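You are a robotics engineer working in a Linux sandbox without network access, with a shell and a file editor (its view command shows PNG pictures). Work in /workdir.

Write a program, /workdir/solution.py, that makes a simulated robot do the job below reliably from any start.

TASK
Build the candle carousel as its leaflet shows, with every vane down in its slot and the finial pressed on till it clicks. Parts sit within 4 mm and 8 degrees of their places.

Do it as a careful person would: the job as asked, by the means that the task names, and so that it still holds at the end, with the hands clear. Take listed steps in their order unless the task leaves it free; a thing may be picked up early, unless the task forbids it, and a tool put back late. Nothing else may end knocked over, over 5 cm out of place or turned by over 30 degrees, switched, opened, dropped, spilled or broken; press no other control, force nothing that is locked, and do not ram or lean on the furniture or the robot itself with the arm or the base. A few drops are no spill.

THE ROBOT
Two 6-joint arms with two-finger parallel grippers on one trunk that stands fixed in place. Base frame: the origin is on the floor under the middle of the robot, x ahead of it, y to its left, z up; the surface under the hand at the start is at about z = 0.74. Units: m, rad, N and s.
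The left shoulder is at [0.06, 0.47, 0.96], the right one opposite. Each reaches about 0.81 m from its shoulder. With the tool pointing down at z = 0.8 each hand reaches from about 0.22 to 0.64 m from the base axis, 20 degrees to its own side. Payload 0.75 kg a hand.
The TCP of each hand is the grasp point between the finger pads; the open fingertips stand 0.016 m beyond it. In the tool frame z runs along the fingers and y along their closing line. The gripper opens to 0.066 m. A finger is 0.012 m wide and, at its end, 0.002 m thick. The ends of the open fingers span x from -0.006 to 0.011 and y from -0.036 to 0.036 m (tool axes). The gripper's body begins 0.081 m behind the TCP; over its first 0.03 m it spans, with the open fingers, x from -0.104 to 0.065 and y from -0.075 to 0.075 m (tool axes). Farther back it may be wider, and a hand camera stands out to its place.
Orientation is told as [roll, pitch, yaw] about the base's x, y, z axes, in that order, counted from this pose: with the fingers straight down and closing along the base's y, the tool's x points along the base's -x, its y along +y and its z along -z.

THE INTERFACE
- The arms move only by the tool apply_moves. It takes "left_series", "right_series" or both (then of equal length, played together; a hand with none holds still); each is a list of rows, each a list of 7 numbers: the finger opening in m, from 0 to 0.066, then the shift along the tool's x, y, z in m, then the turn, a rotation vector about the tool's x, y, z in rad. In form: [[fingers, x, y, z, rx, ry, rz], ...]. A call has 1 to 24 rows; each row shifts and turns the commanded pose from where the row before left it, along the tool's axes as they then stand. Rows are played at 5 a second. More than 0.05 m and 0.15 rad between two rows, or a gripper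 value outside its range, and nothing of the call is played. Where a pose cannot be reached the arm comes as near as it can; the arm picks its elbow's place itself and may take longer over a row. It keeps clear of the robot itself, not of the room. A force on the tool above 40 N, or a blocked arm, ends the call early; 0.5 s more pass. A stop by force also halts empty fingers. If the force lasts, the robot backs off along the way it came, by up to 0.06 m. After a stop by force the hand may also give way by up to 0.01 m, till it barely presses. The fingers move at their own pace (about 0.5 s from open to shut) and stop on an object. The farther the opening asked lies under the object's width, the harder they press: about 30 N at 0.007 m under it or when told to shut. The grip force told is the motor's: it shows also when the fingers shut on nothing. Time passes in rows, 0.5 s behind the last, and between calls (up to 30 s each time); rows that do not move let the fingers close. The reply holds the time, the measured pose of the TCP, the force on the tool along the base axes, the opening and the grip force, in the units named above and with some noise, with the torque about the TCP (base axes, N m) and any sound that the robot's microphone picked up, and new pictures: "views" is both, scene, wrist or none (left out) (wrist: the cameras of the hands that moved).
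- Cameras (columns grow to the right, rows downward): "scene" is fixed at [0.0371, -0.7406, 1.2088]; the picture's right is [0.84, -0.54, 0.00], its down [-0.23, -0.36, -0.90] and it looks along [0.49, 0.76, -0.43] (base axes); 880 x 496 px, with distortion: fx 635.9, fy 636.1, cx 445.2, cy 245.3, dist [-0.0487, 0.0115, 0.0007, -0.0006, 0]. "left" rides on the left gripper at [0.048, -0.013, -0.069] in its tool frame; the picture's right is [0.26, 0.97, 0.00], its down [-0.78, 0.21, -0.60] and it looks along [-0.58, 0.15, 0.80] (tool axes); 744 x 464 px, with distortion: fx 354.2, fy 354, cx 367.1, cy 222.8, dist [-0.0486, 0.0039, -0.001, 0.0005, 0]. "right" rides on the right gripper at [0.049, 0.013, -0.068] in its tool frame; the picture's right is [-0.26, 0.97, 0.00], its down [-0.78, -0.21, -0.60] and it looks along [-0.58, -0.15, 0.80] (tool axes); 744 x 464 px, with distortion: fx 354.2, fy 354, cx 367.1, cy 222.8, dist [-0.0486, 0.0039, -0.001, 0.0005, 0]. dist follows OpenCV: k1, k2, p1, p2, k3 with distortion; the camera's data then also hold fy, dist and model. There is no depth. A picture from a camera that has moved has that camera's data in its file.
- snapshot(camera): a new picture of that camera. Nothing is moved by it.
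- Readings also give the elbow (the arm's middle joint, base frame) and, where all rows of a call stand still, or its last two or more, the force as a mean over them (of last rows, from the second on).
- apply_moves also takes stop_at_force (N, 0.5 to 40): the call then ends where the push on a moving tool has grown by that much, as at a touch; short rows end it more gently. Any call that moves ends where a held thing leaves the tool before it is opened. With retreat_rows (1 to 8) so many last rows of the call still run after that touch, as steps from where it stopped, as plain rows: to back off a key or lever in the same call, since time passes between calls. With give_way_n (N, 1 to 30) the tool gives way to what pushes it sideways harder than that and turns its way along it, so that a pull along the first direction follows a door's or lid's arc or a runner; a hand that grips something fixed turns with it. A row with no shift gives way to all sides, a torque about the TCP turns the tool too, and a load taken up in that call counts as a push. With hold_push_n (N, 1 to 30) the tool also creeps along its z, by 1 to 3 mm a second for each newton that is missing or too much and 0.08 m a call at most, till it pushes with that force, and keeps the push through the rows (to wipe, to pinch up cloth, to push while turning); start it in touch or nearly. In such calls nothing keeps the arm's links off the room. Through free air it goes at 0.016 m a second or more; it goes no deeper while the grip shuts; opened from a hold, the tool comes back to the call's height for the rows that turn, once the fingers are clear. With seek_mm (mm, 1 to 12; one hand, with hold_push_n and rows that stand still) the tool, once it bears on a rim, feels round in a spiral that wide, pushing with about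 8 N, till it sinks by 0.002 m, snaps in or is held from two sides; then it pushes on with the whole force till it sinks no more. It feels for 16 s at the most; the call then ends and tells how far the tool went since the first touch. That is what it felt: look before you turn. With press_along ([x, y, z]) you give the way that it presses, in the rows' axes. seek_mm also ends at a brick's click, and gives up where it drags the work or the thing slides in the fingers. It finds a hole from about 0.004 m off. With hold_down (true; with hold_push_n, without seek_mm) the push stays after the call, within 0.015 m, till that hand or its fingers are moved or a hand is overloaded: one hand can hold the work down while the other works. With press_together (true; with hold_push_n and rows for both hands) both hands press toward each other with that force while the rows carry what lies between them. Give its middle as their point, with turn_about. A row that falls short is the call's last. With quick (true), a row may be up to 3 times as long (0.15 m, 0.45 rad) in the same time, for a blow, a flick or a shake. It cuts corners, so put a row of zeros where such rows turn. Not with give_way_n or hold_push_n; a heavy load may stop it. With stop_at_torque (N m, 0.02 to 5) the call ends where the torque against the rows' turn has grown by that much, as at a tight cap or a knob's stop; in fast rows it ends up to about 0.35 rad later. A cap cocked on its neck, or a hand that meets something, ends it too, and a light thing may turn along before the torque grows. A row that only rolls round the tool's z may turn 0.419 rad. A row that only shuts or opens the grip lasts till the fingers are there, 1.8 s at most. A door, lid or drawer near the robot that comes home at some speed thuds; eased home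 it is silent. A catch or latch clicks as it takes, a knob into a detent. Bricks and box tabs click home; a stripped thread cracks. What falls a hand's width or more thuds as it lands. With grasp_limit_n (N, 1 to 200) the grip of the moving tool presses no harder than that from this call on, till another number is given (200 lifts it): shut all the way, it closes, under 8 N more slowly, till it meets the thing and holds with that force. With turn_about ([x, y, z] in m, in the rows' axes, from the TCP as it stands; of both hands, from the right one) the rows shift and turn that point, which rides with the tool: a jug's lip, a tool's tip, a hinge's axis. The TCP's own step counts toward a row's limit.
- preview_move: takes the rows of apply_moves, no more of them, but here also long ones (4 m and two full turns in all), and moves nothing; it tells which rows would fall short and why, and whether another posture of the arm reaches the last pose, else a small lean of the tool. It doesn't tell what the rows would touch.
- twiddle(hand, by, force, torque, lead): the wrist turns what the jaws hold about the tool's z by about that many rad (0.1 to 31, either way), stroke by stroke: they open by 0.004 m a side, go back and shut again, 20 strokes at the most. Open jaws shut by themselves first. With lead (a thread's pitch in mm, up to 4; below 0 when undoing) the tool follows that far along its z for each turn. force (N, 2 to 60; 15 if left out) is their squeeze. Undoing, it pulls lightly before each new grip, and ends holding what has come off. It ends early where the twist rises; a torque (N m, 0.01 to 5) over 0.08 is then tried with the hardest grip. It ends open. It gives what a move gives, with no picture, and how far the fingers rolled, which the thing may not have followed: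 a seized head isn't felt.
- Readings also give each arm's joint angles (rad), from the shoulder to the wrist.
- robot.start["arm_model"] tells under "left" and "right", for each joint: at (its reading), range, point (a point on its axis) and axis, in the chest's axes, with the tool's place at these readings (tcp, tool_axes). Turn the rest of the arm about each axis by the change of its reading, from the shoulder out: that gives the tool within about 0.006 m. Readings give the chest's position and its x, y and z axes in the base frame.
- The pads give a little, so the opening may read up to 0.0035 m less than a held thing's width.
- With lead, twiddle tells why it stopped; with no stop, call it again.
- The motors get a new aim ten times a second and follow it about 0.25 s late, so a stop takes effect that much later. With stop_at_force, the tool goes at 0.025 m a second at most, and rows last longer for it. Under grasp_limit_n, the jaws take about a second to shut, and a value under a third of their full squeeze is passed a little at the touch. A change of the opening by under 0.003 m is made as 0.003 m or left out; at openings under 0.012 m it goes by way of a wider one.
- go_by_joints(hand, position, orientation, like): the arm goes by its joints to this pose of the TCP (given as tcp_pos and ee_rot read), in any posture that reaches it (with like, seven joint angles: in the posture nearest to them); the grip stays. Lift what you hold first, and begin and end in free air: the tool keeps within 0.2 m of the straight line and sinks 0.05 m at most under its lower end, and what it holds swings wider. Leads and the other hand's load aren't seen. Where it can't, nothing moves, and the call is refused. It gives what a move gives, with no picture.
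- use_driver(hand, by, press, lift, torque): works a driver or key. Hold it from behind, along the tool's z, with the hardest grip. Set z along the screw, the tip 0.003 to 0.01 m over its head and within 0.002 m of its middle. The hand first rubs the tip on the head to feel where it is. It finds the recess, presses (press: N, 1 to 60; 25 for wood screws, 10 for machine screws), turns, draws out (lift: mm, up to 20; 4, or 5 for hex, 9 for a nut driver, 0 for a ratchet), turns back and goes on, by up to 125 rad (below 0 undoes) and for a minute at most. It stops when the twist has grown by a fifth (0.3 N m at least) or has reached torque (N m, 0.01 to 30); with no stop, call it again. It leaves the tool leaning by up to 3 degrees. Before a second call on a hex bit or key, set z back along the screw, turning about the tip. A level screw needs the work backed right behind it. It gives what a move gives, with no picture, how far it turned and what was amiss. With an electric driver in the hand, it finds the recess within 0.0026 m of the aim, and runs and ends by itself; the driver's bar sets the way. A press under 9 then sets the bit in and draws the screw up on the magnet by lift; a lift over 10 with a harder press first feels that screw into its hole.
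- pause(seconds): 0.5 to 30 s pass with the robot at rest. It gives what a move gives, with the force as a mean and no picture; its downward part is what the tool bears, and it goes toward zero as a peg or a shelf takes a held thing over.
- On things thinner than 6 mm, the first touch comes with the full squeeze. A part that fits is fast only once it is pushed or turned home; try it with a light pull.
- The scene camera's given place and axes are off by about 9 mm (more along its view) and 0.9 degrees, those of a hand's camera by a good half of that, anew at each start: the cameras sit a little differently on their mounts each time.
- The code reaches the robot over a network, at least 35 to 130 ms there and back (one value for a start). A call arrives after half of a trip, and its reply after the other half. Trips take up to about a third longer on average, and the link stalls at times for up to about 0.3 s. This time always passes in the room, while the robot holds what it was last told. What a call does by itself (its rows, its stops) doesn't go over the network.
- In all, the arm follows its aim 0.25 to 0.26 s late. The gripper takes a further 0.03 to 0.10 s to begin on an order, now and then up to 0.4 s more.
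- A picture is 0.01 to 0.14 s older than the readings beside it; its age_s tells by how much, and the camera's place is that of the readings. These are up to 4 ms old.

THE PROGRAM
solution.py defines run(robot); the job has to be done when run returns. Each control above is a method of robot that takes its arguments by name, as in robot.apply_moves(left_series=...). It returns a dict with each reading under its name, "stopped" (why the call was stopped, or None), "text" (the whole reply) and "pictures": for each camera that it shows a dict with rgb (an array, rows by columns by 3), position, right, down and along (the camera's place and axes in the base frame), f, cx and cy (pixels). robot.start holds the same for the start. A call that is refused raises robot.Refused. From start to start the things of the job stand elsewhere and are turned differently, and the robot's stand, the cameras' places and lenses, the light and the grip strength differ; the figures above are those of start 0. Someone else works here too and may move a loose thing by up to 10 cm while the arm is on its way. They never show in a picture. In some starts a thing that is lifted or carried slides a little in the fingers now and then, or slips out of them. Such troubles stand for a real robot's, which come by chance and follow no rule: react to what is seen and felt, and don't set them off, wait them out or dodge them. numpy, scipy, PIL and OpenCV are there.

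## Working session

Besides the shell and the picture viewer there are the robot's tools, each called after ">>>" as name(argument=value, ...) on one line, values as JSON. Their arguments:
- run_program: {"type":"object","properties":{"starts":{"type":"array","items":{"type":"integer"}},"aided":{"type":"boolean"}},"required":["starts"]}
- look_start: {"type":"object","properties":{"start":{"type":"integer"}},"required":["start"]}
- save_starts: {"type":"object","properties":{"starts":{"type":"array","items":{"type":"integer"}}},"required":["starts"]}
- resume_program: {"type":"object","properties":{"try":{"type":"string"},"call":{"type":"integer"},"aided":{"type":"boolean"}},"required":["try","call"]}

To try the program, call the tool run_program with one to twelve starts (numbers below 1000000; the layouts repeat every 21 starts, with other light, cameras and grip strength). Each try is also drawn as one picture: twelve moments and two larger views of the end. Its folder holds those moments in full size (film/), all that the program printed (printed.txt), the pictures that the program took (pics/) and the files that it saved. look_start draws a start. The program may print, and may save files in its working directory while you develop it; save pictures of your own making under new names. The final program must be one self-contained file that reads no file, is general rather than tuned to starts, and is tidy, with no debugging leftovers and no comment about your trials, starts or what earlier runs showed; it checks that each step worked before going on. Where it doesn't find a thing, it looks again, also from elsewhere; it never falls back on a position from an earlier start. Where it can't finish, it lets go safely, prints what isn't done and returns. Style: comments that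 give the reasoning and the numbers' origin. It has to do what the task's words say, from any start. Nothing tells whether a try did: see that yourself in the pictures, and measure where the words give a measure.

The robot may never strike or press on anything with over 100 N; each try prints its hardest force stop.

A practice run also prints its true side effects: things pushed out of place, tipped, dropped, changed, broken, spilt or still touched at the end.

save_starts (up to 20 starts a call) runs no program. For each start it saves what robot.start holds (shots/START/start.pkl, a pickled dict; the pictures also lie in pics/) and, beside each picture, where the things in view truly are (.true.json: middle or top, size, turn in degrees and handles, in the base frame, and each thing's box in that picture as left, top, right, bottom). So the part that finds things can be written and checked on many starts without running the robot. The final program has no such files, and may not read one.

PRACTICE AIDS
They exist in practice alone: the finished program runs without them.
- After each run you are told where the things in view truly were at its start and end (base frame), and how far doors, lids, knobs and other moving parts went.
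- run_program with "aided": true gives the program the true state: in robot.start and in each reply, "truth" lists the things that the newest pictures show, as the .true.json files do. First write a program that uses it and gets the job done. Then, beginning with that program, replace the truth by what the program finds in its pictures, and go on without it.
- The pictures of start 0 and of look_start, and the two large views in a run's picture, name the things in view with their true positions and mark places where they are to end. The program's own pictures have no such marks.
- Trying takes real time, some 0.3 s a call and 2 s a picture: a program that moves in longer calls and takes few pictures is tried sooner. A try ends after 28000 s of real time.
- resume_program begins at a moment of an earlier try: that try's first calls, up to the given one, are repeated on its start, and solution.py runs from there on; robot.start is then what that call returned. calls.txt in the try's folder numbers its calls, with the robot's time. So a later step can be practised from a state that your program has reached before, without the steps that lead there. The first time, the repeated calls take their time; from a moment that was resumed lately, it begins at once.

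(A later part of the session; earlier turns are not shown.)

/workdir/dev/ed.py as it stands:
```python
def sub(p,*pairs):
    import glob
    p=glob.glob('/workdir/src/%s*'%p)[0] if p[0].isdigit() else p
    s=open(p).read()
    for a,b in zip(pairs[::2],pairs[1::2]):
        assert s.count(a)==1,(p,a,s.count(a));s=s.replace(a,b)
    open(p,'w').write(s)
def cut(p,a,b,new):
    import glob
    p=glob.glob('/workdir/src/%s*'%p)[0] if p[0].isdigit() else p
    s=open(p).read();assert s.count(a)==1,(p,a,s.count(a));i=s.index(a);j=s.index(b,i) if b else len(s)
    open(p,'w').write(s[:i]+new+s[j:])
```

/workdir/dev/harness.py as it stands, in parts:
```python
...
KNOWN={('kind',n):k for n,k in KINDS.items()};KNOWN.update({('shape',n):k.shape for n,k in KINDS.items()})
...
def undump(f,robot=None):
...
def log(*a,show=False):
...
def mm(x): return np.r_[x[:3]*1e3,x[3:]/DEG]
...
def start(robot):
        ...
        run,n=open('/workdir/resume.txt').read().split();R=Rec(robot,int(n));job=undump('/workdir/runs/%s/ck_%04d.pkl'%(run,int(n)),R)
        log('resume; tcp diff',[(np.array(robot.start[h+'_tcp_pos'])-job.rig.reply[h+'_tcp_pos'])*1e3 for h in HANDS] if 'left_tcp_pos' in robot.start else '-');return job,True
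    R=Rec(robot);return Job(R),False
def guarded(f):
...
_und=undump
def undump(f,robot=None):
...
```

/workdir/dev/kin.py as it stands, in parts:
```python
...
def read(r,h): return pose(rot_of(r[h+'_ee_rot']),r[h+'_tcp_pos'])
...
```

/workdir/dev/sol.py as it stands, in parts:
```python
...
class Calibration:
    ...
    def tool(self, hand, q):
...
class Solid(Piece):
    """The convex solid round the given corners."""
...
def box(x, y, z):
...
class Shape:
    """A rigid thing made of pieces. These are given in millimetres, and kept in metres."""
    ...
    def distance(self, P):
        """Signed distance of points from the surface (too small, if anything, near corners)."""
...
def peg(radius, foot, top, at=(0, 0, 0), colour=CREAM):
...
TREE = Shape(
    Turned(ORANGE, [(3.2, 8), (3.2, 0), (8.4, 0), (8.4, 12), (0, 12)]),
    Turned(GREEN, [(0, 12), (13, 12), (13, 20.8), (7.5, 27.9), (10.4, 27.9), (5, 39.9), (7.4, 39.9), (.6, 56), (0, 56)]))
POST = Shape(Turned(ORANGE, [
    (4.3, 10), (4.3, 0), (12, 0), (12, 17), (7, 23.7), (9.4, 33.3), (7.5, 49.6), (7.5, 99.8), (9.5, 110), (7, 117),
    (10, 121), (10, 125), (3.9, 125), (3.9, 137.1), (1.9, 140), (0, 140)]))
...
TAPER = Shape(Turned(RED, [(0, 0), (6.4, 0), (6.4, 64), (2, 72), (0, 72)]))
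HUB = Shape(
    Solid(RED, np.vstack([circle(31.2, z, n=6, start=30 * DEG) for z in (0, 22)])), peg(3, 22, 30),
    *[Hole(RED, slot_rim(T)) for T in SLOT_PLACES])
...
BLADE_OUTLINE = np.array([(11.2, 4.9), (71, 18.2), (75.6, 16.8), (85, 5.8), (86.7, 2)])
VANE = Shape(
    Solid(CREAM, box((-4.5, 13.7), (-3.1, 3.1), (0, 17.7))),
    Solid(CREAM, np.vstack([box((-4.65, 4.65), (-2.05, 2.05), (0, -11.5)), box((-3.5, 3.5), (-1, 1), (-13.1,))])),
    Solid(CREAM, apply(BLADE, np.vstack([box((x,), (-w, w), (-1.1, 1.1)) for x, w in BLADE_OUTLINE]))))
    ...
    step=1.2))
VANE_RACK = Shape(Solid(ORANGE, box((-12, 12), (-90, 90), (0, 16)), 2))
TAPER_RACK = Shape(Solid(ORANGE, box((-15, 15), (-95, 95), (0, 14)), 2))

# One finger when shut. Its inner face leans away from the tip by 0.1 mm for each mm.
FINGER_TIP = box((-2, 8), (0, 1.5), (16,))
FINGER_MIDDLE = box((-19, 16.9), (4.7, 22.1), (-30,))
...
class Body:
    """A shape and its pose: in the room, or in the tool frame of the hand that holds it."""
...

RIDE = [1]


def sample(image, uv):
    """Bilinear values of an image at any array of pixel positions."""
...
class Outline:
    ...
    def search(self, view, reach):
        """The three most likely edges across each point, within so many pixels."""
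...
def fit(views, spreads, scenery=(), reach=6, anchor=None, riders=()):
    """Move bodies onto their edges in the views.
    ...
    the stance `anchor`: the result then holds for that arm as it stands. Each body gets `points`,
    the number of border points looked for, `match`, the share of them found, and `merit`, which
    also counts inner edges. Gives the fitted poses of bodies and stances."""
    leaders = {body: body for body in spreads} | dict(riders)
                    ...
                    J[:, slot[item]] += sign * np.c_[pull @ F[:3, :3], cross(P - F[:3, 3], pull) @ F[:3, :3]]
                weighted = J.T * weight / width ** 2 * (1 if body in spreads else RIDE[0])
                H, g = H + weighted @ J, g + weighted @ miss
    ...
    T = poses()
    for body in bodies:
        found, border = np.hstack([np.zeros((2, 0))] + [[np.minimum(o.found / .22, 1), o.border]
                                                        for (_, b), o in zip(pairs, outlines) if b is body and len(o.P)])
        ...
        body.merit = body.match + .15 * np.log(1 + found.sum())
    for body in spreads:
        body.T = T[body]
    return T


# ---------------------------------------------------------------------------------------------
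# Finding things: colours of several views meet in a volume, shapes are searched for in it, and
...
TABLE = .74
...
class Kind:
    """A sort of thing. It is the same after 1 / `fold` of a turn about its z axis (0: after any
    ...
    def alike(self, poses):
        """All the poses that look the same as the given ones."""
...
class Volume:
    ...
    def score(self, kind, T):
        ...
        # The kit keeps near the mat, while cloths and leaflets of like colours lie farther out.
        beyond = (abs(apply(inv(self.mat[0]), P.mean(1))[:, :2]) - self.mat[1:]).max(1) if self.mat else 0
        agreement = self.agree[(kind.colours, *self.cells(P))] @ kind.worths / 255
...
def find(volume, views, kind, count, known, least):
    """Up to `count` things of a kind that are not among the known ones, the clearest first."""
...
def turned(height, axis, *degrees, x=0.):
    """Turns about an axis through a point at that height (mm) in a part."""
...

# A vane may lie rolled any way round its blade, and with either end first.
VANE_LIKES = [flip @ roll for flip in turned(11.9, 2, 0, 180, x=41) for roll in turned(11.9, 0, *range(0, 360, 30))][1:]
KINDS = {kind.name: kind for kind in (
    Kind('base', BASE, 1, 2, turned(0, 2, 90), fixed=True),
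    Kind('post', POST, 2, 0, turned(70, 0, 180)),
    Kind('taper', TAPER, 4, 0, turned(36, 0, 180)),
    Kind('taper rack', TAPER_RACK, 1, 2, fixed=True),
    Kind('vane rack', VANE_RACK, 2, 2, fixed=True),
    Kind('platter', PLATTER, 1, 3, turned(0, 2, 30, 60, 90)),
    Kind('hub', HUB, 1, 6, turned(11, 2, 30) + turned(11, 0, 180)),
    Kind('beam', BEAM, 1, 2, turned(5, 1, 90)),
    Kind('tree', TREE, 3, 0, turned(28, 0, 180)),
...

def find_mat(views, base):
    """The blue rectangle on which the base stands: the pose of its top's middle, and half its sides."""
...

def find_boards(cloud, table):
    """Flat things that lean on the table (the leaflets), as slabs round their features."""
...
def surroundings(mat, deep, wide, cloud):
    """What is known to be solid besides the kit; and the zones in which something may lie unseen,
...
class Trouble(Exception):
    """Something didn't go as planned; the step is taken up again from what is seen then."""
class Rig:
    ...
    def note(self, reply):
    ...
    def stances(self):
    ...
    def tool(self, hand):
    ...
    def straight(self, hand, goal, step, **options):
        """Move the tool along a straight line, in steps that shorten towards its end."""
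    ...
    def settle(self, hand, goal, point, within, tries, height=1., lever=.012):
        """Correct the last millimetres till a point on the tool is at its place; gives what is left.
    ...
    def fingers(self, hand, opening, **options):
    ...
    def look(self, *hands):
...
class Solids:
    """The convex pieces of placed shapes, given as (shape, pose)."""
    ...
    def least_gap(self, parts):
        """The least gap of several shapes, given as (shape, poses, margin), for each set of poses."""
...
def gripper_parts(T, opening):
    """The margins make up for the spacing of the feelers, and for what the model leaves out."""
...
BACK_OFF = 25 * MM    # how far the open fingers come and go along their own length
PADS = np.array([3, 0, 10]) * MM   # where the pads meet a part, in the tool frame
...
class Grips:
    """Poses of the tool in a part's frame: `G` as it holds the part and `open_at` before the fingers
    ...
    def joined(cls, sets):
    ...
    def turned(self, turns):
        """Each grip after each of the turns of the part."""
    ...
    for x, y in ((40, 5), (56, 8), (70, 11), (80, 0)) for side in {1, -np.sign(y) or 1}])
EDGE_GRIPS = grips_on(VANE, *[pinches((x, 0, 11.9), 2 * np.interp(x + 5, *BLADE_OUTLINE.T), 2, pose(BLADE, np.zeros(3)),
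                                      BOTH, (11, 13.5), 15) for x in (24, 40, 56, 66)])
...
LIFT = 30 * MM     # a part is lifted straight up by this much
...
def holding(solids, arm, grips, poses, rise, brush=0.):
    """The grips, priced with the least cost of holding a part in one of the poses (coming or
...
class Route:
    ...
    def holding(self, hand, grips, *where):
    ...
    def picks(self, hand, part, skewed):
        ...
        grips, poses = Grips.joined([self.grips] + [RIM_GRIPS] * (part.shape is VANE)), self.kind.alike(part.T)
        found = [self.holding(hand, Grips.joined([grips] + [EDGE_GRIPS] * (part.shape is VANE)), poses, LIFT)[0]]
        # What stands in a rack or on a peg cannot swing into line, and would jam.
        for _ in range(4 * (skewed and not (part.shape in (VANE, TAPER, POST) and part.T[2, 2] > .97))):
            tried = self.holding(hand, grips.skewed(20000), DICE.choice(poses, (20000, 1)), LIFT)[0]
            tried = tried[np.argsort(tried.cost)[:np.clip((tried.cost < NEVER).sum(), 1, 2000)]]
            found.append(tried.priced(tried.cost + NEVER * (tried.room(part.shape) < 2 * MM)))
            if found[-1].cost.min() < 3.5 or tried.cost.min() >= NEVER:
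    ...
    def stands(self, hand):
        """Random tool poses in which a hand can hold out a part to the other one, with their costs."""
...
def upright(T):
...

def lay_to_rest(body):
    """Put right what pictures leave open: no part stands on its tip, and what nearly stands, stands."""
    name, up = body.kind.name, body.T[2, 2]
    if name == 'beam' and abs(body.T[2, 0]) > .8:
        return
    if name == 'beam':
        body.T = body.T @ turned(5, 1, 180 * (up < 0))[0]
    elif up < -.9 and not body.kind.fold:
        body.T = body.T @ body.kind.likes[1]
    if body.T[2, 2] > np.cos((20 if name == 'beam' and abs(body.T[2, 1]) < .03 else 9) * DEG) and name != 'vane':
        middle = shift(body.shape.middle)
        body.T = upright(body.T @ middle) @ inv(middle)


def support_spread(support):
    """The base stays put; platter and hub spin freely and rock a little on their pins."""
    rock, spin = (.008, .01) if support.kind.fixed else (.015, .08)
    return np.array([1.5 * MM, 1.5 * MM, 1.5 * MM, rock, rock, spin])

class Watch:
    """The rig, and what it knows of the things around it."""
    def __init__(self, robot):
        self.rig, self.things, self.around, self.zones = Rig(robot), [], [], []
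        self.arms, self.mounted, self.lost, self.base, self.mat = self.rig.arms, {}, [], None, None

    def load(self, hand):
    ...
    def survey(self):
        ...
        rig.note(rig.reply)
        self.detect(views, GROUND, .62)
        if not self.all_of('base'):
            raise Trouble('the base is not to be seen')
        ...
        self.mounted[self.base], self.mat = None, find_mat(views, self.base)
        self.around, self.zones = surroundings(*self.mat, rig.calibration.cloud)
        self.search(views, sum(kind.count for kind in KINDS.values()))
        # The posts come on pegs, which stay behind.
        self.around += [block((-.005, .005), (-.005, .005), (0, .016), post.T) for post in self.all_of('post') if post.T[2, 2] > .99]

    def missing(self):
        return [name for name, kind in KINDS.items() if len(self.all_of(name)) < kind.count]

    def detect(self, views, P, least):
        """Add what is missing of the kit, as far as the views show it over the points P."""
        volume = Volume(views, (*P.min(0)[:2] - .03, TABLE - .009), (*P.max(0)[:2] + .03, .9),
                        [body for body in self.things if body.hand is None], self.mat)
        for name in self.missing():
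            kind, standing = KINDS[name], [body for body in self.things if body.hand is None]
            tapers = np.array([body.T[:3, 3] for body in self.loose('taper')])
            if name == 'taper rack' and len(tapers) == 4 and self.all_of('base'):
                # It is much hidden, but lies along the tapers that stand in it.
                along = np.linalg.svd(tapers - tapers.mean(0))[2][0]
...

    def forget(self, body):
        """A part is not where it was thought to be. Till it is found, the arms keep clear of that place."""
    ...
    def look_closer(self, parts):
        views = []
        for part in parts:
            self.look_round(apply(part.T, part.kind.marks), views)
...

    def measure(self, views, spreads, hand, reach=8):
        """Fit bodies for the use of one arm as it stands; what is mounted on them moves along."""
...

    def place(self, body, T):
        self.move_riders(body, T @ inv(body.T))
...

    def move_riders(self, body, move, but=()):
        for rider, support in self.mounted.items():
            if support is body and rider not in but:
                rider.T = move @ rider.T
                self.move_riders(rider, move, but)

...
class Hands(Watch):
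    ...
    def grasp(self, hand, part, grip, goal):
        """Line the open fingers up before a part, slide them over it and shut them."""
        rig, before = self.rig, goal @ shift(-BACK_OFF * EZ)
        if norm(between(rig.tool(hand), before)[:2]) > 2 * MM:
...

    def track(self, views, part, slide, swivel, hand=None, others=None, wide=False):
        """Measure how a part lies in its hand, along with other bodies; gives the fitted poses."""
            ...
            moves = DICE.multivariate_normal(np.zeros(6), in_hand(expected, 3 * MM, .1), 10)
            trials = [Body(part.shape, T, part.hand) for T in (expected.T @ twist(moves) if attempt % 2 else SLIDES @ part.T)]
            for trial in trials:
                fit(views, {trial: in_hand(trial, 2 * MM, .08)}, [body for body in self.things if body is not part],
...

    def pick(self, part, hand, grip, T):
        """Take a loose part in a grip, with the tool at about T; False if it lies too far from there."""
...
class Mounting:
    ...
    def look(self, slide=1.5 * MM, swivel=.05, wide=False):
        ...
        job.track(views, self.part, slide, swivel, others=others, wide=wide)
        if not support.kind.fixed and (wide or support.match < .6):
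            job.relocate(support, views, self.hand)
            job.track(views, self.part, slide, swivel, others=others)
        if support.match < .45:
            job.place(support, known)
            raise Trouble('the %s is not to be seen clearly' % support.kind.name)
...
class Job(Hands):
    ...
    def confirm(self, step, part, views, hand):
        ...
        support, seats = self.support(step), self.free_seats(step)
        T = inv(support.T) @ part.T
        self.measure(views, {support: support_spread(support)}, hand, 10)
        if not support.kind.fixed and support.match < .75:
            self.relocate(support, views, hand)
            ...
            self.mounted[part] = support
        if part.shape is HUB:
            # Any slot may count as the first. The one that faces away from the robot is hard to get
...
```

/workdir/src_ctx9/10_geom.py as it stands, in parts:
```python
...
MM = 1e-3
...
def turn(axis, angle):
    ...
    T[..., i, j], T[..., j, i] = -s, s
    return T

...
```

```bash
cd /workdir; rm -rf src_ctx9; cp -r src src_ctx10; cat > /tmp/e.py <<'E'
from ed import sub,cut
sub('50',"RIDE = [1]\n\n\ndef sample(image, uv):","def sample(image, uv):")
sub('50',"                weighted = J.T * weight / width ** 2 * (1 if body in spreads else RIDE[0])",
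"                # Riders have some play, so they only tip the scales.\n                weighted = J.T * weight / width ** 2 * (1 if body in spreads else .08)")
sub('50',"""    the number of border points looked for, `match`, the share of them found, and `merit`, which
    also counts inner edges. Gives the fitted poses of bodies and stances.""","""    the number of border points looked for on it and its riders, `match`, the share of them found,
    and `merit`, which also counts inner edges. Gives the fitted poses of bodies and stances.""")
cut('50',"    for body in bodies:\n        found, border","    return T","""    for body in spreads:
        found, border = np.hstack([np.zeros((2, 0))] + [[np.minimum(o.found / .22, 1), o.border] for (_, b), o
                                                        in zip(pairs, outlines) if leaders[b] is body and len(o.P)])
        body.T, body.points, body.match = T[body], border.sum(), found @ border / max(border.sum(), 1)
        body.merit = body.match + .15 * np.log(1 + found.sum())
""")
cut('35',"VANE_RACK = Shape","\n# One finger","""# The mat, the racks for vanes and tapers and the pegs for the posts are one piece with the base, and share its frame.
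RACKS = Shape(
    *[Solid(ORANGE, box((x - 12, x + 12), (160, 340), (0, 16)), 2) for x in (-185, -35)],
    Solid(ORANGE, box((-200, -170), (-340, -150), (0, 14)), 2), *[peg(4.05, 0, 16, (-110, y, 0)) for y in (-170, -230)])
MAT_MIDDLE, MAT_HALVES = np.array([-38, 0, 0]) * MM, (185 * MM, 366 * MM)
""")
sub('56',"""    Kind('taper rack', TAPER_RACK, 1, 2, fixed=True),
    Kind('vane rack', VANE_RACK, 2, 2, fixed=True),
""","")
sub('56',"""    Kind('post', POST,""","""    Kind('racks', RACKS, 1, 1, fixed=True),
    Kind('post', POST,""")
sub('56',"turned(5, 1, 90)),","turned(5, 1, 90) + list(shift(np.outer((14, -14), MM * EY)))),")
cut('57',"def find_mat(","def find_boards","")
sub('55'," - self.mat[1:]).max(1) if self.mat else 0"," - self.mat[1:]).max(1)")
cut('85',"def lay_to_rest","def support_spread",'''def lay_to_rest(body):
    """Put right what pictures leave open: no part stands on its tip, and what nearly stands, stands."""
    name, up = body.kind.name, body.T[2, 2]
    if name == 'beam' and abs(body.T[2, 0]) > .8:
        return
    if name == 'beam':
        body.T = body.T @ turned(5, 1, 180 * (up < 0))[0]
    elif up < -.9 and not body.kind.fold:
        body.T = body.T @ body.kind.likes[1]
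    elif up < -.9 and name == 'vane' and body.T[2, 3] > TABLE + .036:
        # It stands in a rack, which hides its tab; blade and block are much the same upside down.
        body.T = body.T @ VANE_FLIP
    if body.T[2, 2] > np.cos((54 if name == 'beam' and abs(body.T[2, 1]) < .03 else 9) * DEG) and name != 'vane':
        middle = shift(body.shape.middle)
        body.T = upright(body.T @ middle) @ inv(middle)


''')
sub('56',"# A vane may lie rolled","VANE_FLIP, = turned(11.9, 0, 180)\n# A vane may lie rolled")
sub('85',"""        self.arms, self.mounted, self.lost, self.base, self.mat = self.rig.arms, {}, [], None, None
""","""        self.arms, self.mounted, self.lost, self.base = self.rig.arms, {}, [], None
        # Till the base is found, the mat may be anywhere within reach.
        self.mat = shift([.49, 0, TABLE + 8 * MM]), .29, .52
""")
cut('85',"        self.detect(views, GROUND, .62)\n","    def missing",'''        self.around, self.zones = surroundings(*self.mat, rig.calibration.cloud)
        self.search(views, 1)
        if not self.things:
            raise Trouble('the base is not to be seen')
        self.base = base = self.things[0]
        # The base is the same after half a turn; the racks tell which way round the mat lies.
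        base.T = pose(turn(2, wrap(heading(base.T[:3, 0]), np.pi)), base.T[:3, 3])
        options = [Body(RACKS, T, kind=KINDS['racks']) for T in base.kind.alike(base.T)]
        for racks in options:
            fit(views, {racks: racks.kind.spread(2 * MM) * (1, 1, .3, 1, 1, 1)}, [base], 8)
        self.things.append(racks := max(options, key=lambda racks: racks.match))
        self.mounted[base], self.mat = None, (shift((base.T - racks.T)[2, 3] * EZ) @ upright(racks.T) @ shift(MAT_MIDDLE), *MAT_HALVES)
        self.around, self.zones = surroundings(*self.mat, rig.calibration.cloud)
        self.detect(views, GROUND, .62)
        self.search(views, sum(kind.count for kind in KINDS.values()))

''')
cut('85',"        for name in self.missing():\n            kind, standing","    def forget",'''        for name in self.missing() if self.base else ['base']:
            kind, standing = KINDS[name], [body for body in self.things if body.hand is None]
            for body in find(volume, views, kind, kind.count - len(self.all_of(name)), standing, least):
                lay_to_rest(body)
                self.things.append(body)

''')
cut('85',"    def measure(self","    def place(",'''    def riders(self, support):
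        """The trees on the platter and the vanes in the hub hide much of it, but show how it has spun."""
        return [body for body, below in self.mounted.items() if below is support and body.shape in (TREE, VANE)]

    def measure(self, views, spreads, hand, reach=8):
        """Fit bodies for the use of one arm as it stands; what is mounted on them moves along."""
        before = {body: body.T for body in spreads}
        poses = fit(views, spreads, self.things, reach, self.arms[hand].stance,
                    [(rider, body) for body in spreads for rider in self.riders(body)])
        for body, T in before.items():
            if not body.kind.fold:
                # A round part's turn about its axis means nothing, and must not make a hand turn.
                body.T = pose(swing(T[:3, 2], body.T[:3, 2]) @ T[:3, :3], body.T[:3, 3])
            self.move_riders(body, body.T @ inv(T))
        return poses

    def relocate(self, support, views, hand):
        """Find the platter or the hub again when it may have spun farther than one fit follows."""
        def fitted(angle):
            self.place(support, start @ turn(2, angle))
            self.measure(views, {support: 2 * support_spread(support)}, hand, 12)
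            # Unless the pictures clearly say otherwise, it has hardly spun.
            found = support.points * (support.match - .35) * (.8 if abs(angle) > .1 else 1)
            return found if support.match > .55 else -abs(angle), support.T

        # Its sides look alike; only riders tell them apart.
        start, side = support.T, 360 / support.kind.fold
        period = 360 if self.riders(support) else side
        angles = wrap(np.arange(0, period, 15 if support.match < .62 else side) * DEG, period * DEG)
        self.place(support, max(map(fitted, angles), key=lambda result: result[0])[1])

''')
sub('85',"""    def move_riders(self, body, move, but=()):
        for rider, support in self.mounted.items():
            if support is body and rider not in but:
                rider.T = move @ rider.T
                self.move_riders(rider, move, but)""","""    def move_riders(self, body, move):
        for rider, support in self.mounted.items():
            if support is body:
                rider.T = move @ rider.T
                self.move_riders(rider, move)""")
# hands
cut('87',"        rig, before = self.rig, goal @ shift(-BACK_OFF * EZ)","    def track",'''        rig, arm, before = self.rig, self.arms[hand], goal @ shift(-BACK_OFF * EZ)
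        if norm(between(rig.tool(hand), before)[:2]) > 2 * MM:
            rig.settle(hand, before, PADS, 1.5 * MM, 3)
        try:
            rig.straight(hand, goal, 4 * MM)
            there = rig.settle(hand, goal, PADS, .8 * MM, 5) < 3 * MM
            reached = rig.tool(hand)
            # The pads give by up to 3.5 mm; a wider reading means that they sit on something else.
            if not (there and -3.5 * MM < rig.fingers(hand, 0) - grip.width[0] < 1.7 * MM and self.holds(hand)):
                raise Trouble('the fingers did not get the %s' % part.kind.name)
        except Trouble:
            self.let_go(hand, max(grip.opening[0], arm.stance.opening + 6 * MM * (arm.grip == 0)))
            raise
        return reached

    def let_go(self, hand, opening):
        """Open the fingers and draw them back. A stop by force halts them, so they may need telling again."""
        for _ in range(3):
            with suppress(Trouble):
                self.rig.fingers(hand, opening)
                return self.rig.straight(hand, self.rig.tool(hand) @ shift(-BACK_OFF * EZ), 5 * MM, learn=False)

''')
sub('87',"""            trials = [Body(part.shape, T, part.hand) for T in (expected.T @ twist(moves) if attempt % 2 else SLIDES @ part.T)]
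""","""            starts = [*(expected.T @ twist(moves) if attempt % 2 else SLIDES @ part.T)]
            # A vane's tab may only now have come into sight, on the other side than was thought.
            starts += [part.T @ VANE_FLIP] * (part.shape is VANE and not attempt)
            trials = [Body(part.shape, T, part.hand) for T in starts]
""")
cut('87',"        views = []\n        for q in [*stops","        try:\n            reached",'''        # What stands level stays so; and its height is known from what it rests on.
        views, spread, up = [], part.kind.spread(2.5 * MM), part.T[2, :3]
        spread[3:5] = np.minimum(spread[3:5], .02 if up[2] > .9999 else 1)
        spread = np.diag(spread ** 2 + 1e-12) - np.pad(np.outer(up, up), (0, 3)) * ((2.5 * MM) ** 2 - (1.1 * MM) ** 2)
        for q in [*stops[:2][fit_for_use[:2]][:1], stops[2]]:
            self.go(hand, q)
            views += rig.look(hand)
            self.measure(views, {part: spread}, hand, 12)
            self.measure(views[-1:], {part: part.kind.spread(.3 * MM)}, hand, 4)
            if part.points > 30 and part.match < .55:
                self.forget(part)
                raise Trouble('the %s is not where it was' % part.kind.name)
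        goal = part.T @ inv(planned) @ T
        if norm(between(T, goal) * (1, 1, 1, .03, .03, .03)) > 8 * MM or self.crowded(part, goal, grip, views):
            return False
''')
sub('87',"    def pick(self, part",'''    def crowded(self, part, T, grip, views):
        """Whether open fingers at T would meet another thing. A knock may have shifted the mat with its racks."""
        racks, = self.all_of('racks')
        known = racks.T
        if RACKS.distance(apply(inv(known), part.middle[None]))[0] < .07:
            self.measure(views, {racks: racks.kind.spread(2.5 * MM)}, views[0].hand, 16)
            racks.T = racks.T if racks.evidence > 10 else known
        others = Solids((body.shape, body.T) for body in self.things if body is not part and not body.hand)
        return others.least_gap(gripper_parts(T @ shift(-np.outer((0, .5), BACK_OFF * EZ)), grip.opening[0])).min() < -.7 * MM

    def pick(self, part''')
sub('80',"""        found = [self.holding(hand, Grips.joined([grips] + [EDGE_GRIPS] * (part.shape is VANE)), poses, LIFT)[0]]
        # What stands in a rack or on a peg cannot swing into line, and would jam.
        for _ in range(4 * (skewed and not (part.shape in (VANE, TAPER, POST) and part.T[2, 2] > .97))):
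""","""        # What stands in a rack or on a peg cannot swing into line, and would jam.
        skewed &= not (part.shape in (VANE, TAPER, POST) and part.T[2, 2] > .97)
        found = [self.holding(hand, Grips.joined([grips] + [EDGE_GRIPS] * (skewed and part.shape is VANE)), poses, LIFT)[0]]
        for _ in range(4 * skewed):
""")
sub('75',"*BLADE_OUTLINE.T), 2, pose","*BLADE_OUTLINE.T), 4.5, pose")
sub('90',"(wide or support.match < .6):","(wide or support.points > 25 and support.match < .55):")
sub('90',"""        if support.match < .45:
            job.place""","""        # Once it has been seen, it may well be hidden by the part that goes onto it.
        if support.match < .42 and (wide or support.points > 25):
            job.place""")
cut('90',"        if not support.kind.fixed and support.match < .75:","        if part.shape is HUB:",'''        if not support.kind.fixed and support.points > 25 and support.match < .62:
            self.relocate(support, views, hand)
        # A fit that reaches far may take one edge of a thin part for the other; so a short one comes first.
        for reach, least in ((4, .7), (10, .55)):
            part.T = support.T @ expected
            for spread in (2.5 * MM, 1.5 * MM):
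                self.measure(views, {part: part.kind.spread(spread), support: support_spread(support)}, hand, reach)
            T = inv(support.T) @ part.T
            off = between(step.nearest(seats, T), T)
            if part.match > least and norm(off[:2]) < 3 * MM and off[2] < step.within and norm(off[3:5]) < 6 * DEG:
                self.mounted[part] = support
                break
''')
sub('90',"        T = inv(support.T) @ part.T\n        self.measure(views, {support","        expected = inv(support.T) @ part.T\n        self.measure(views, {support")
E
PYTHONPATH=dev python /tmp/e.py; grep -n "def wrap" -A3 src/10_geom.py; python - <<'E'
import re
s=open('/workdir/dev/harness.py').read()
s=s.replace("IDS={","""for n_,sh_ in (('vane rack',Shape(Solid(ORANGE, box((-12, 12), (-90, 90), (0, 16)), 2))),('taper rack',Shape(Solid(ORANGE, box((-15, 15), (-95, 95), (0, 14)), 2)))):
    KNOWN['shape',n_]=sh_;KNOWN['kind',n_]=Kind(n_,sh_,1,2,fixed=True)
IDS={""",1)
s=s.replace("""    return job
_und""","""    if not job.all_of('racks'):
        job.things=[b for b in job.things if 'rack' not in b.kind.name]+[Body(RACKS,upright(job.base.T),kind=KINDS['racks'])]
    return job
_und""")
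open('/workdir/dev/harness.py','w').write(s)
E
./py -c "import harness"; grep -n "rack" src/*.py | cut -c1-120; ls runs/025_start5/d_*
```

```text
39:def wrap(angle, period=2 * np.pi):
40-    return (angle + period / 2) % period - period / 2
41-
42-
src/20_calib.py:67:def feature_tracks(views):
src/20_calib.py:68:    """SIFT points seen in three or more views, as rows (view, track, x, y)."""
src/20_calib.py:104:    tracks = [g for g in groups.values() if len(g) >= 3 and len({i for i, _ in g}) == len(g)]
src/20_calib.py:105:    return np.array([(i, n, *found[i][0][x]) for n, g in enumerate(tracks) for i, x in g])
src/20_calib.py:126:    def adjust(self, views, tracks):
src/20_calib.py:127:        """Fit offsets and mounts to the tracks; gives the number of good points in each view."""
src/20_calib.py:128:        vi, pi, seen = tracks[:, 0].astype(int), tracks[:, 1].astype(int), tracks[:, 2:]
src/35_parts.py:53:# The mat, the racks for vanes and tapers and the pegs for the posts are one piece with the base, and
src/35_parts.py:65:# Rail, motor, bracket, its case, wrist; the hand camera comes last, as it doesn't hide its own view.
src/56_kinds.py:12:    Kind('racks', RACKS, 1, 1, fixed=True),
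src/70_room.py:58:    a straight wrist (where rows are ambiguous), and from folding the bracket onto the forearm."""
src/80_plan.py:77:        # What stands in a rack or on a peg cannot swing into line, and would jam.
src/85_watch.py:2:# Keeping track of the room
src/85_watch.py:31:        # It stands in a rack, which hides its tab; blade and block are much the same upside down.
src/85_watch.py:136:        rig.calibration.adjust(views, feature_tracks(views))
src/85_watch.py:143:        # The base is the same after half a turn; the racks tell which way round the mat lies.
src/85_watch.py:145:        options = [Body(RACKS, T, kind=KINDS['racks']) for T in base.kind.alike(base.T)]
src/85_watch.py:146:        for racks in options:
src/85_watch.py:147:            fit(views, {racks: racks.kind.spread(2 * MM) * (1, 1, .3, 1, 1, 1)}, [base], 8)
src/85_watch.py:148:        self.things.append(racks := max(options, key=lambda racks: racks.match))
src/85_watch.py:149:        self.mounted[base], self.mat = None, (shift((base.T - racks.T)[2, 3] * EZ) @ upright(racks.T
src/87_hands.py:49:    def track(self, views, part, slide, swivel, hand=None, others=None, wide=False):
src/87_hands.py:81:        """Lift a part off its place. One that has jammed in its rack is let go, or the whole mat wou
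src/87_hands.py:98:        """Whether open fingers at T would meet another thing. A knock may have shifted the mat with 
src/87_hands.py:99:        racks, = self.all_of('racks')
src/87_hands.py:100:        known = racks.T
src/87_hands.py:102:            self.measure(views, {racks: racks.kind.spread(2.5 * MM)}, views[0].hand, 16)
src/87_hands.py:103:            racks.T = racks.T if racks.evidence > 10 else known
src/87_hands.py:138:        self.track(rig.look(hand), part, 2 * MM, .12, wide=True)
src/87_hands.py:157:            self.track(views + rig.look(giver), part, 1.5 * MM, .06, taker, wide=True)
src/87_hands.py:164:        poses = self.track(views + rig.look(*HANDS), part, 1 * MM, .04, taker, wide=True)
src/87_hands.py:169:        self.track(rig.look(*HANDS), part, 2 * MM, .12, wide=True)
src/90_job.py:54:        job.track(views, self.part, slide, swivel, others=others, wide=wide)
src/90_job.py:57:            job.track(views, self.part, slide, swivel, others=others)
runs/025_start5/d_0044.pkl
runs/025_start5/d_0713.pkl
runs/025_start5/d_0912.pkl
runs/025_start5/d_0946.pkl
runs/025_start5/d_1014.pkl
runs/025_start5/d_1048.pkl
runs/025_start5/d_1084.pkl
runs/025_start5/d_1201.pkl
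runs/025_start5/d_1234.pkl
runs/025_start5/d_1265.pkl
```

```bash
cd /workdir; cat > /tmp/e.py <<'E'
from ed import sub,cut
sub('85',"""        rig.note(rig.reply)
        self.around, self.zones = surroundings(*self.mat, rig.calibration.cloud)
""","""        rig.note(rig.reply)
        self.find_kit(views)

    def find_kit(self, views):
        self.around, self.zones = surroundings(*self.mat, self.rig.calibration.cloud)
""")
sub('85',"""        self.mounted[base], self.mat = None, (shift((base.T - racks.T)[2, 3] * EZ) @ upright(racks.T) @ shift(MAT_MIDDLE), *MAT_HALVES)
        self.around, self.zones = surroundings(*self.mat, rig.calibration.cloud)
""","""        self.mounted[base] = None
        self.mat = pose(upright(racks.T), base.T[:3, 3]) @ shift(MAT_MIDDLE), *MAT_HALVES
        self.around, self.zones = surroundings(*self.mat, self.rig.calibration.cloud)
""")
E
PYTHONPATH=dev python /tmp/e.py; cat > dev/t_kit.py <<'E'
from harness import *
import harness
harness.R=type('R',(),dict(n=0,t=0));os.chdir('/tmp')
Watch.look_round=lambda *a,**k:None
for run in sys.argv[1:]:
    d='/workdir/runs/%s/'%run
    views=undump(sorted(glob.glob(d+'d_*'))[0])[0];old=_o=harness._und(sorted(glob.glob(d+'ck_*'))[0])
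    w=Watch.__new__(Watch);w.rig=old.rig;w.arms=old.arms;w.things=[];w.mounted={};w.lost=[];w.base=None;w.mat=shift([.49, 0, TABLE + 8 * MM]), .29, .52
    t=time.time();w.find_kit(views)
    far=[(b.kind.name,(b.middle*1e3).round(),round(b.match,2)) for b in w.things[2:] if min(norm(b.middle-o.middle) for o in old.things if o.kind is b.kind)>.004]
    r=w.things[1]
    print(run,'t %.0f'%(time.time()-t),'racks %.2f'%r.match,mm(between(w.base.T,r.T)),'mat',mm(between(old.mat[0],w.mat[0]))[:3],'missing',w.missing(),'least %.2f'%min(b.match for b in w.things),far,flush=True)
E
./py -c "import harness"; ls -d runs/02[234]_start* | wc -l; ls runs/02[234]_start*/d_004* | sed 's/runs.//; s/.d_.*//' | tr '\n' ' '; (python dev/t_kit.py 025_start{0,5,7,9,13,14} > /tmp/k1 2>&1 &  python dev/t_kit.py 025_start{15,16,17,18,19} > /tmp/k2 2>&1; wait); cat /tmp/k1 /tmp/k2
```

```text
22
022_start0 022_start1 022_start2 022_start3 022_start4 022_start5 022_start6 022_start7 022_start8 022_start9 024_start10 024_start11 024_start12 024_start13 024_start14 024_start15 024_start16 024_start17 024_start18 024_start19 024_start20 025_start0 t 30 racks 0.73 [-0.1  0.  -1.1 -0.  -0.  -0. ] mat [-0.4 -0.6 -0. ] missing [] least 0.73 [('taper', array([ 350., -337.,  778.]), np.float64(1.0))]
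025_start5 t 38 racks 0.67 [-0.   0.1  0.5  0.  -0.2  0.1] mat [-0.3 -2.3  0. ] missing [] least 0.67 [('taper', array([ 247., -142.,  784.]), np.float64(0.99)), ('taper', array([ 247., -192.,  783.]), np.float64(0.98))]
025_start7 t 37 racks 0.68 [-0.1 -0.1 -0.7  0.   0.   0. ] mat [ 2.   0.3 -0. ] missing [] least 0.68 [('taper', array([ 297., -239.,  776.]), np.float64(0.98)), ('vane', array([486., 350., 768.]), np.float64(0.96))]
025_start9 t 33 racks 0.71 [-0.2  0.3 -0.7 -0.   0.1  0. ] mat [ 3.3 -1.4  0. ] missing [] least 0.71 [('taper', array([ 299., -141.,  773.]), np.float64(0.99))]
025_start13 t 33 racks 0.68 [-0.1  0.1 -0.9  0.  -0.2  0. ] mat [ 1.4  0.6 -0. ] missing [] least 0.68 []
025_start14 t 58 racks 0.69 [-0.2  0.3  0.  -0.   0.1 -0. ] mat [2.3 2.1 0. ] missing [] least 0.69 []
025_start15 t 31 racks 0.69 [-0.5 -0.1 -0.2 -0.   0.2 -0. ] mat [ 3.1  0.  -0. ] missing [] least 0.69 [('taper', array([ 303., -238.,  775.]), np.float64(0.96))]
025_start16 t 33 racks 0.66 [-0.2 -0.3 -1.1 -0.   0.1 -0. ] mat [ 0.1  2.  -0. ] missing [] least 0.66 []
025_start17 t 39 racks 0.69 [-0.1  0.1 -0.5 -0.   0.   0. ] mat [ 3.2 -4.1  0. ] missing [] least 0.69 [('taper', array([ 306., -391.,  783.]), np.float64(0.97))]
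025_start18 t 50 racks 0.67 [-0.4 -0.  -0.5 -0.  -0.1  0. ] mat [-2.  2. -0.] missing [] least 0.67 []
025_start19 t 37 racks 0.69 [ 0.2 -0.3 -0.7 -0.   0.1  0.1] mat [1.  2.7 0.1] missing [] least 0.69 [('taper', array([349., -94., 784.]), np.float64(0.96))]
```

```bash
cd /workdir; cat > /tmp/e.py <<'E'
from ed import sub,cut
sub('85',"def lay_to_rest(body):","def lay_to_rest(body, mat):")
sub('85',"""        body.T = upright(body.T @ middle) @ inv(middle)
""","""        body.T = upright(body.T @ middle) @ inv(middle)
        # A taper's foot is hidden in its rack, where it stands on the mat.
        body.T[2, 3] = max(body.T[2, 3], mat[2, 3] - 1 * MM if name == 'taper' else 0)
""")
sub('85',"""                lay_to_rest(body)
                self.things.append""","""                lay_to_rest(body, self.mat[0])
                self.things.append""")
sub('85',"""                lay_to_rest(body)
            elif""","""                lay_to_rest(body, self.mat[0])
            elif""")
E
PYTHONPATH=dev python /tmp/e.py; sed -i "s/round(b.match,2)) for b in w.things\[2:\]/round(float(b.match),2),round(float(b.T[2,2]),2)) for b in w.things[2:]/; s/'mat',mm(between(old.mat\[0\],w.mat\[0\]))\[:3\],/'racked',[(round(b.T[2,3]*1e3),round(float(b.T[2,2]),2)) for b in w.all_of('vane') if abs(b.T[2,2])>.9],/; s/,mm(between(w.base.T,r.T))//" dev/t_kit.py; ./py -c "import harness"; (python dev/t_kit.py 022_start{1,2,3,4,6,8} > /tmp/k1 2>&1 &  python dev/t_kit.py 024_start{10,11,12,20} 025_start{7,9} > /tmp/k2 2>&1; wait); cat /tmp/k1 /tmp/k2 | sed 's/array//g'
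```

```text
Traceback (most recent call last):
  File "/workdir/dev/t_kit.py", line 10, in <module>
    far=[(b.kind.name,(b.middle*1e3).round(),round(float(b.match),2),round(float(b.T[2,2]),2)) for b in w.things[2:] if min(norm(b.middle-o.middle) for o in old.things if o.kind is b.kind)>.004]
                                                                                                                        ~~~^^^^^^^^^^^^^^^^^^^^^^^^^^^^^^^^^^^^^^^^^^^^^^^^^^^^^^^^^^^^^^^^^
ValueError: min() iterable argument is empty
024_start10 t 34 racks 0.74 racked [(765, 1.0), (766, 1.0)] missing [] least 0.74 []
024_start11 t 45 racks 0.77 racked [(766, 1.0), (766, 1.0)] missing [] least 0.76 [('taper', ([ 251., -392.,  784.]), 0.98, 1.0)]
024_start12 t 37 racks 0.67 racked [(767, 1.0), (766, 0.96), (769, 1.0)] missing [] least 0.67 []
024_start20 t 34 racks 0.71 racked [(766, 1.0), (767, 1.0), (766, 1.0), (763, 0.98)] missing [] least 0.71 []
025_start7 t 34 racks 0.68 racked [(766, 1.0), (765, 1.0)] missing [] least 0.68 [('taper', ([ 297., -139.,  784.]), 0.98, 1.0), ('vane', ([486., 350., 768.]), 0.96, 1.0)]
025_start9 t 51 racks 0.71 racked [] missing [] least 0.71 []
```

```bash
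cd /workdir; cat dev/main_solution.py; cmp dev/main_solution.py solution.py; ./py -c "import harness"; python -m pyflakes dev/sol.py 2>/dev/null | head; sed -n '/def confirm/,/return part in/p' src/90_job.py
```

```text
import sys;sys.path.insert(0,'/workdir/dev')
from harness import *
def run(robot):
    job,resumed=start(robot);STATE['most']=12;STATE['quiet']=True
    def f():
        if not resumed: job.survey()
        job.build();job.finish()
    guarded(f)
    log('mounted',len(job.mounted)-1,'troubles',STATE.get('t',0),show=True)
    def confirm(self, step, part, views, hand):
        """Count a part as mounted if the views show it on a free seat, well within the task's limits."""
        support, seats = self.support(step), self.free_seats(step)
        expected = inv(support.T) @ part.T
        self.measure(views, {support: support_spread(support)}, hand, 10)
        if not support.kind.fixed and support.points > 25 and support.match < .62:
            self.relocate(support, views, hand)
        # A fit that reaches far may take one edge of a thin part for the other; so a short one comes first.
        for reach, least in ((4, .7), (10, .55)):
            part.T = support.T @ expected
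            for spread in (2.5 * MM, 1.5 * MM):
                self.measure(views, {part: part.kind.spread(spread), support: support_spread(support)}, hand, reach)
            T = inv(support.T) @ part.T
            off = between(step.nearest(seats, T), T)
            if part.match > least and norm(off[:2]) < 3 * MM and off[2] < step.within and norm(off[3:5]) < 6 * DEG:
                self.mounted[part] = support
                break
        if part.shape is HUB:
            # Any slot may count as the first. The one that faces away from the robot is hard to get
            # at between two vanes, so it is made one of the first three.
            part.T = max(part.kind.alike(part.T), key=lambda T: T[:3, 0] @ (1, -.18, 0))
        return part in self.mounted
```

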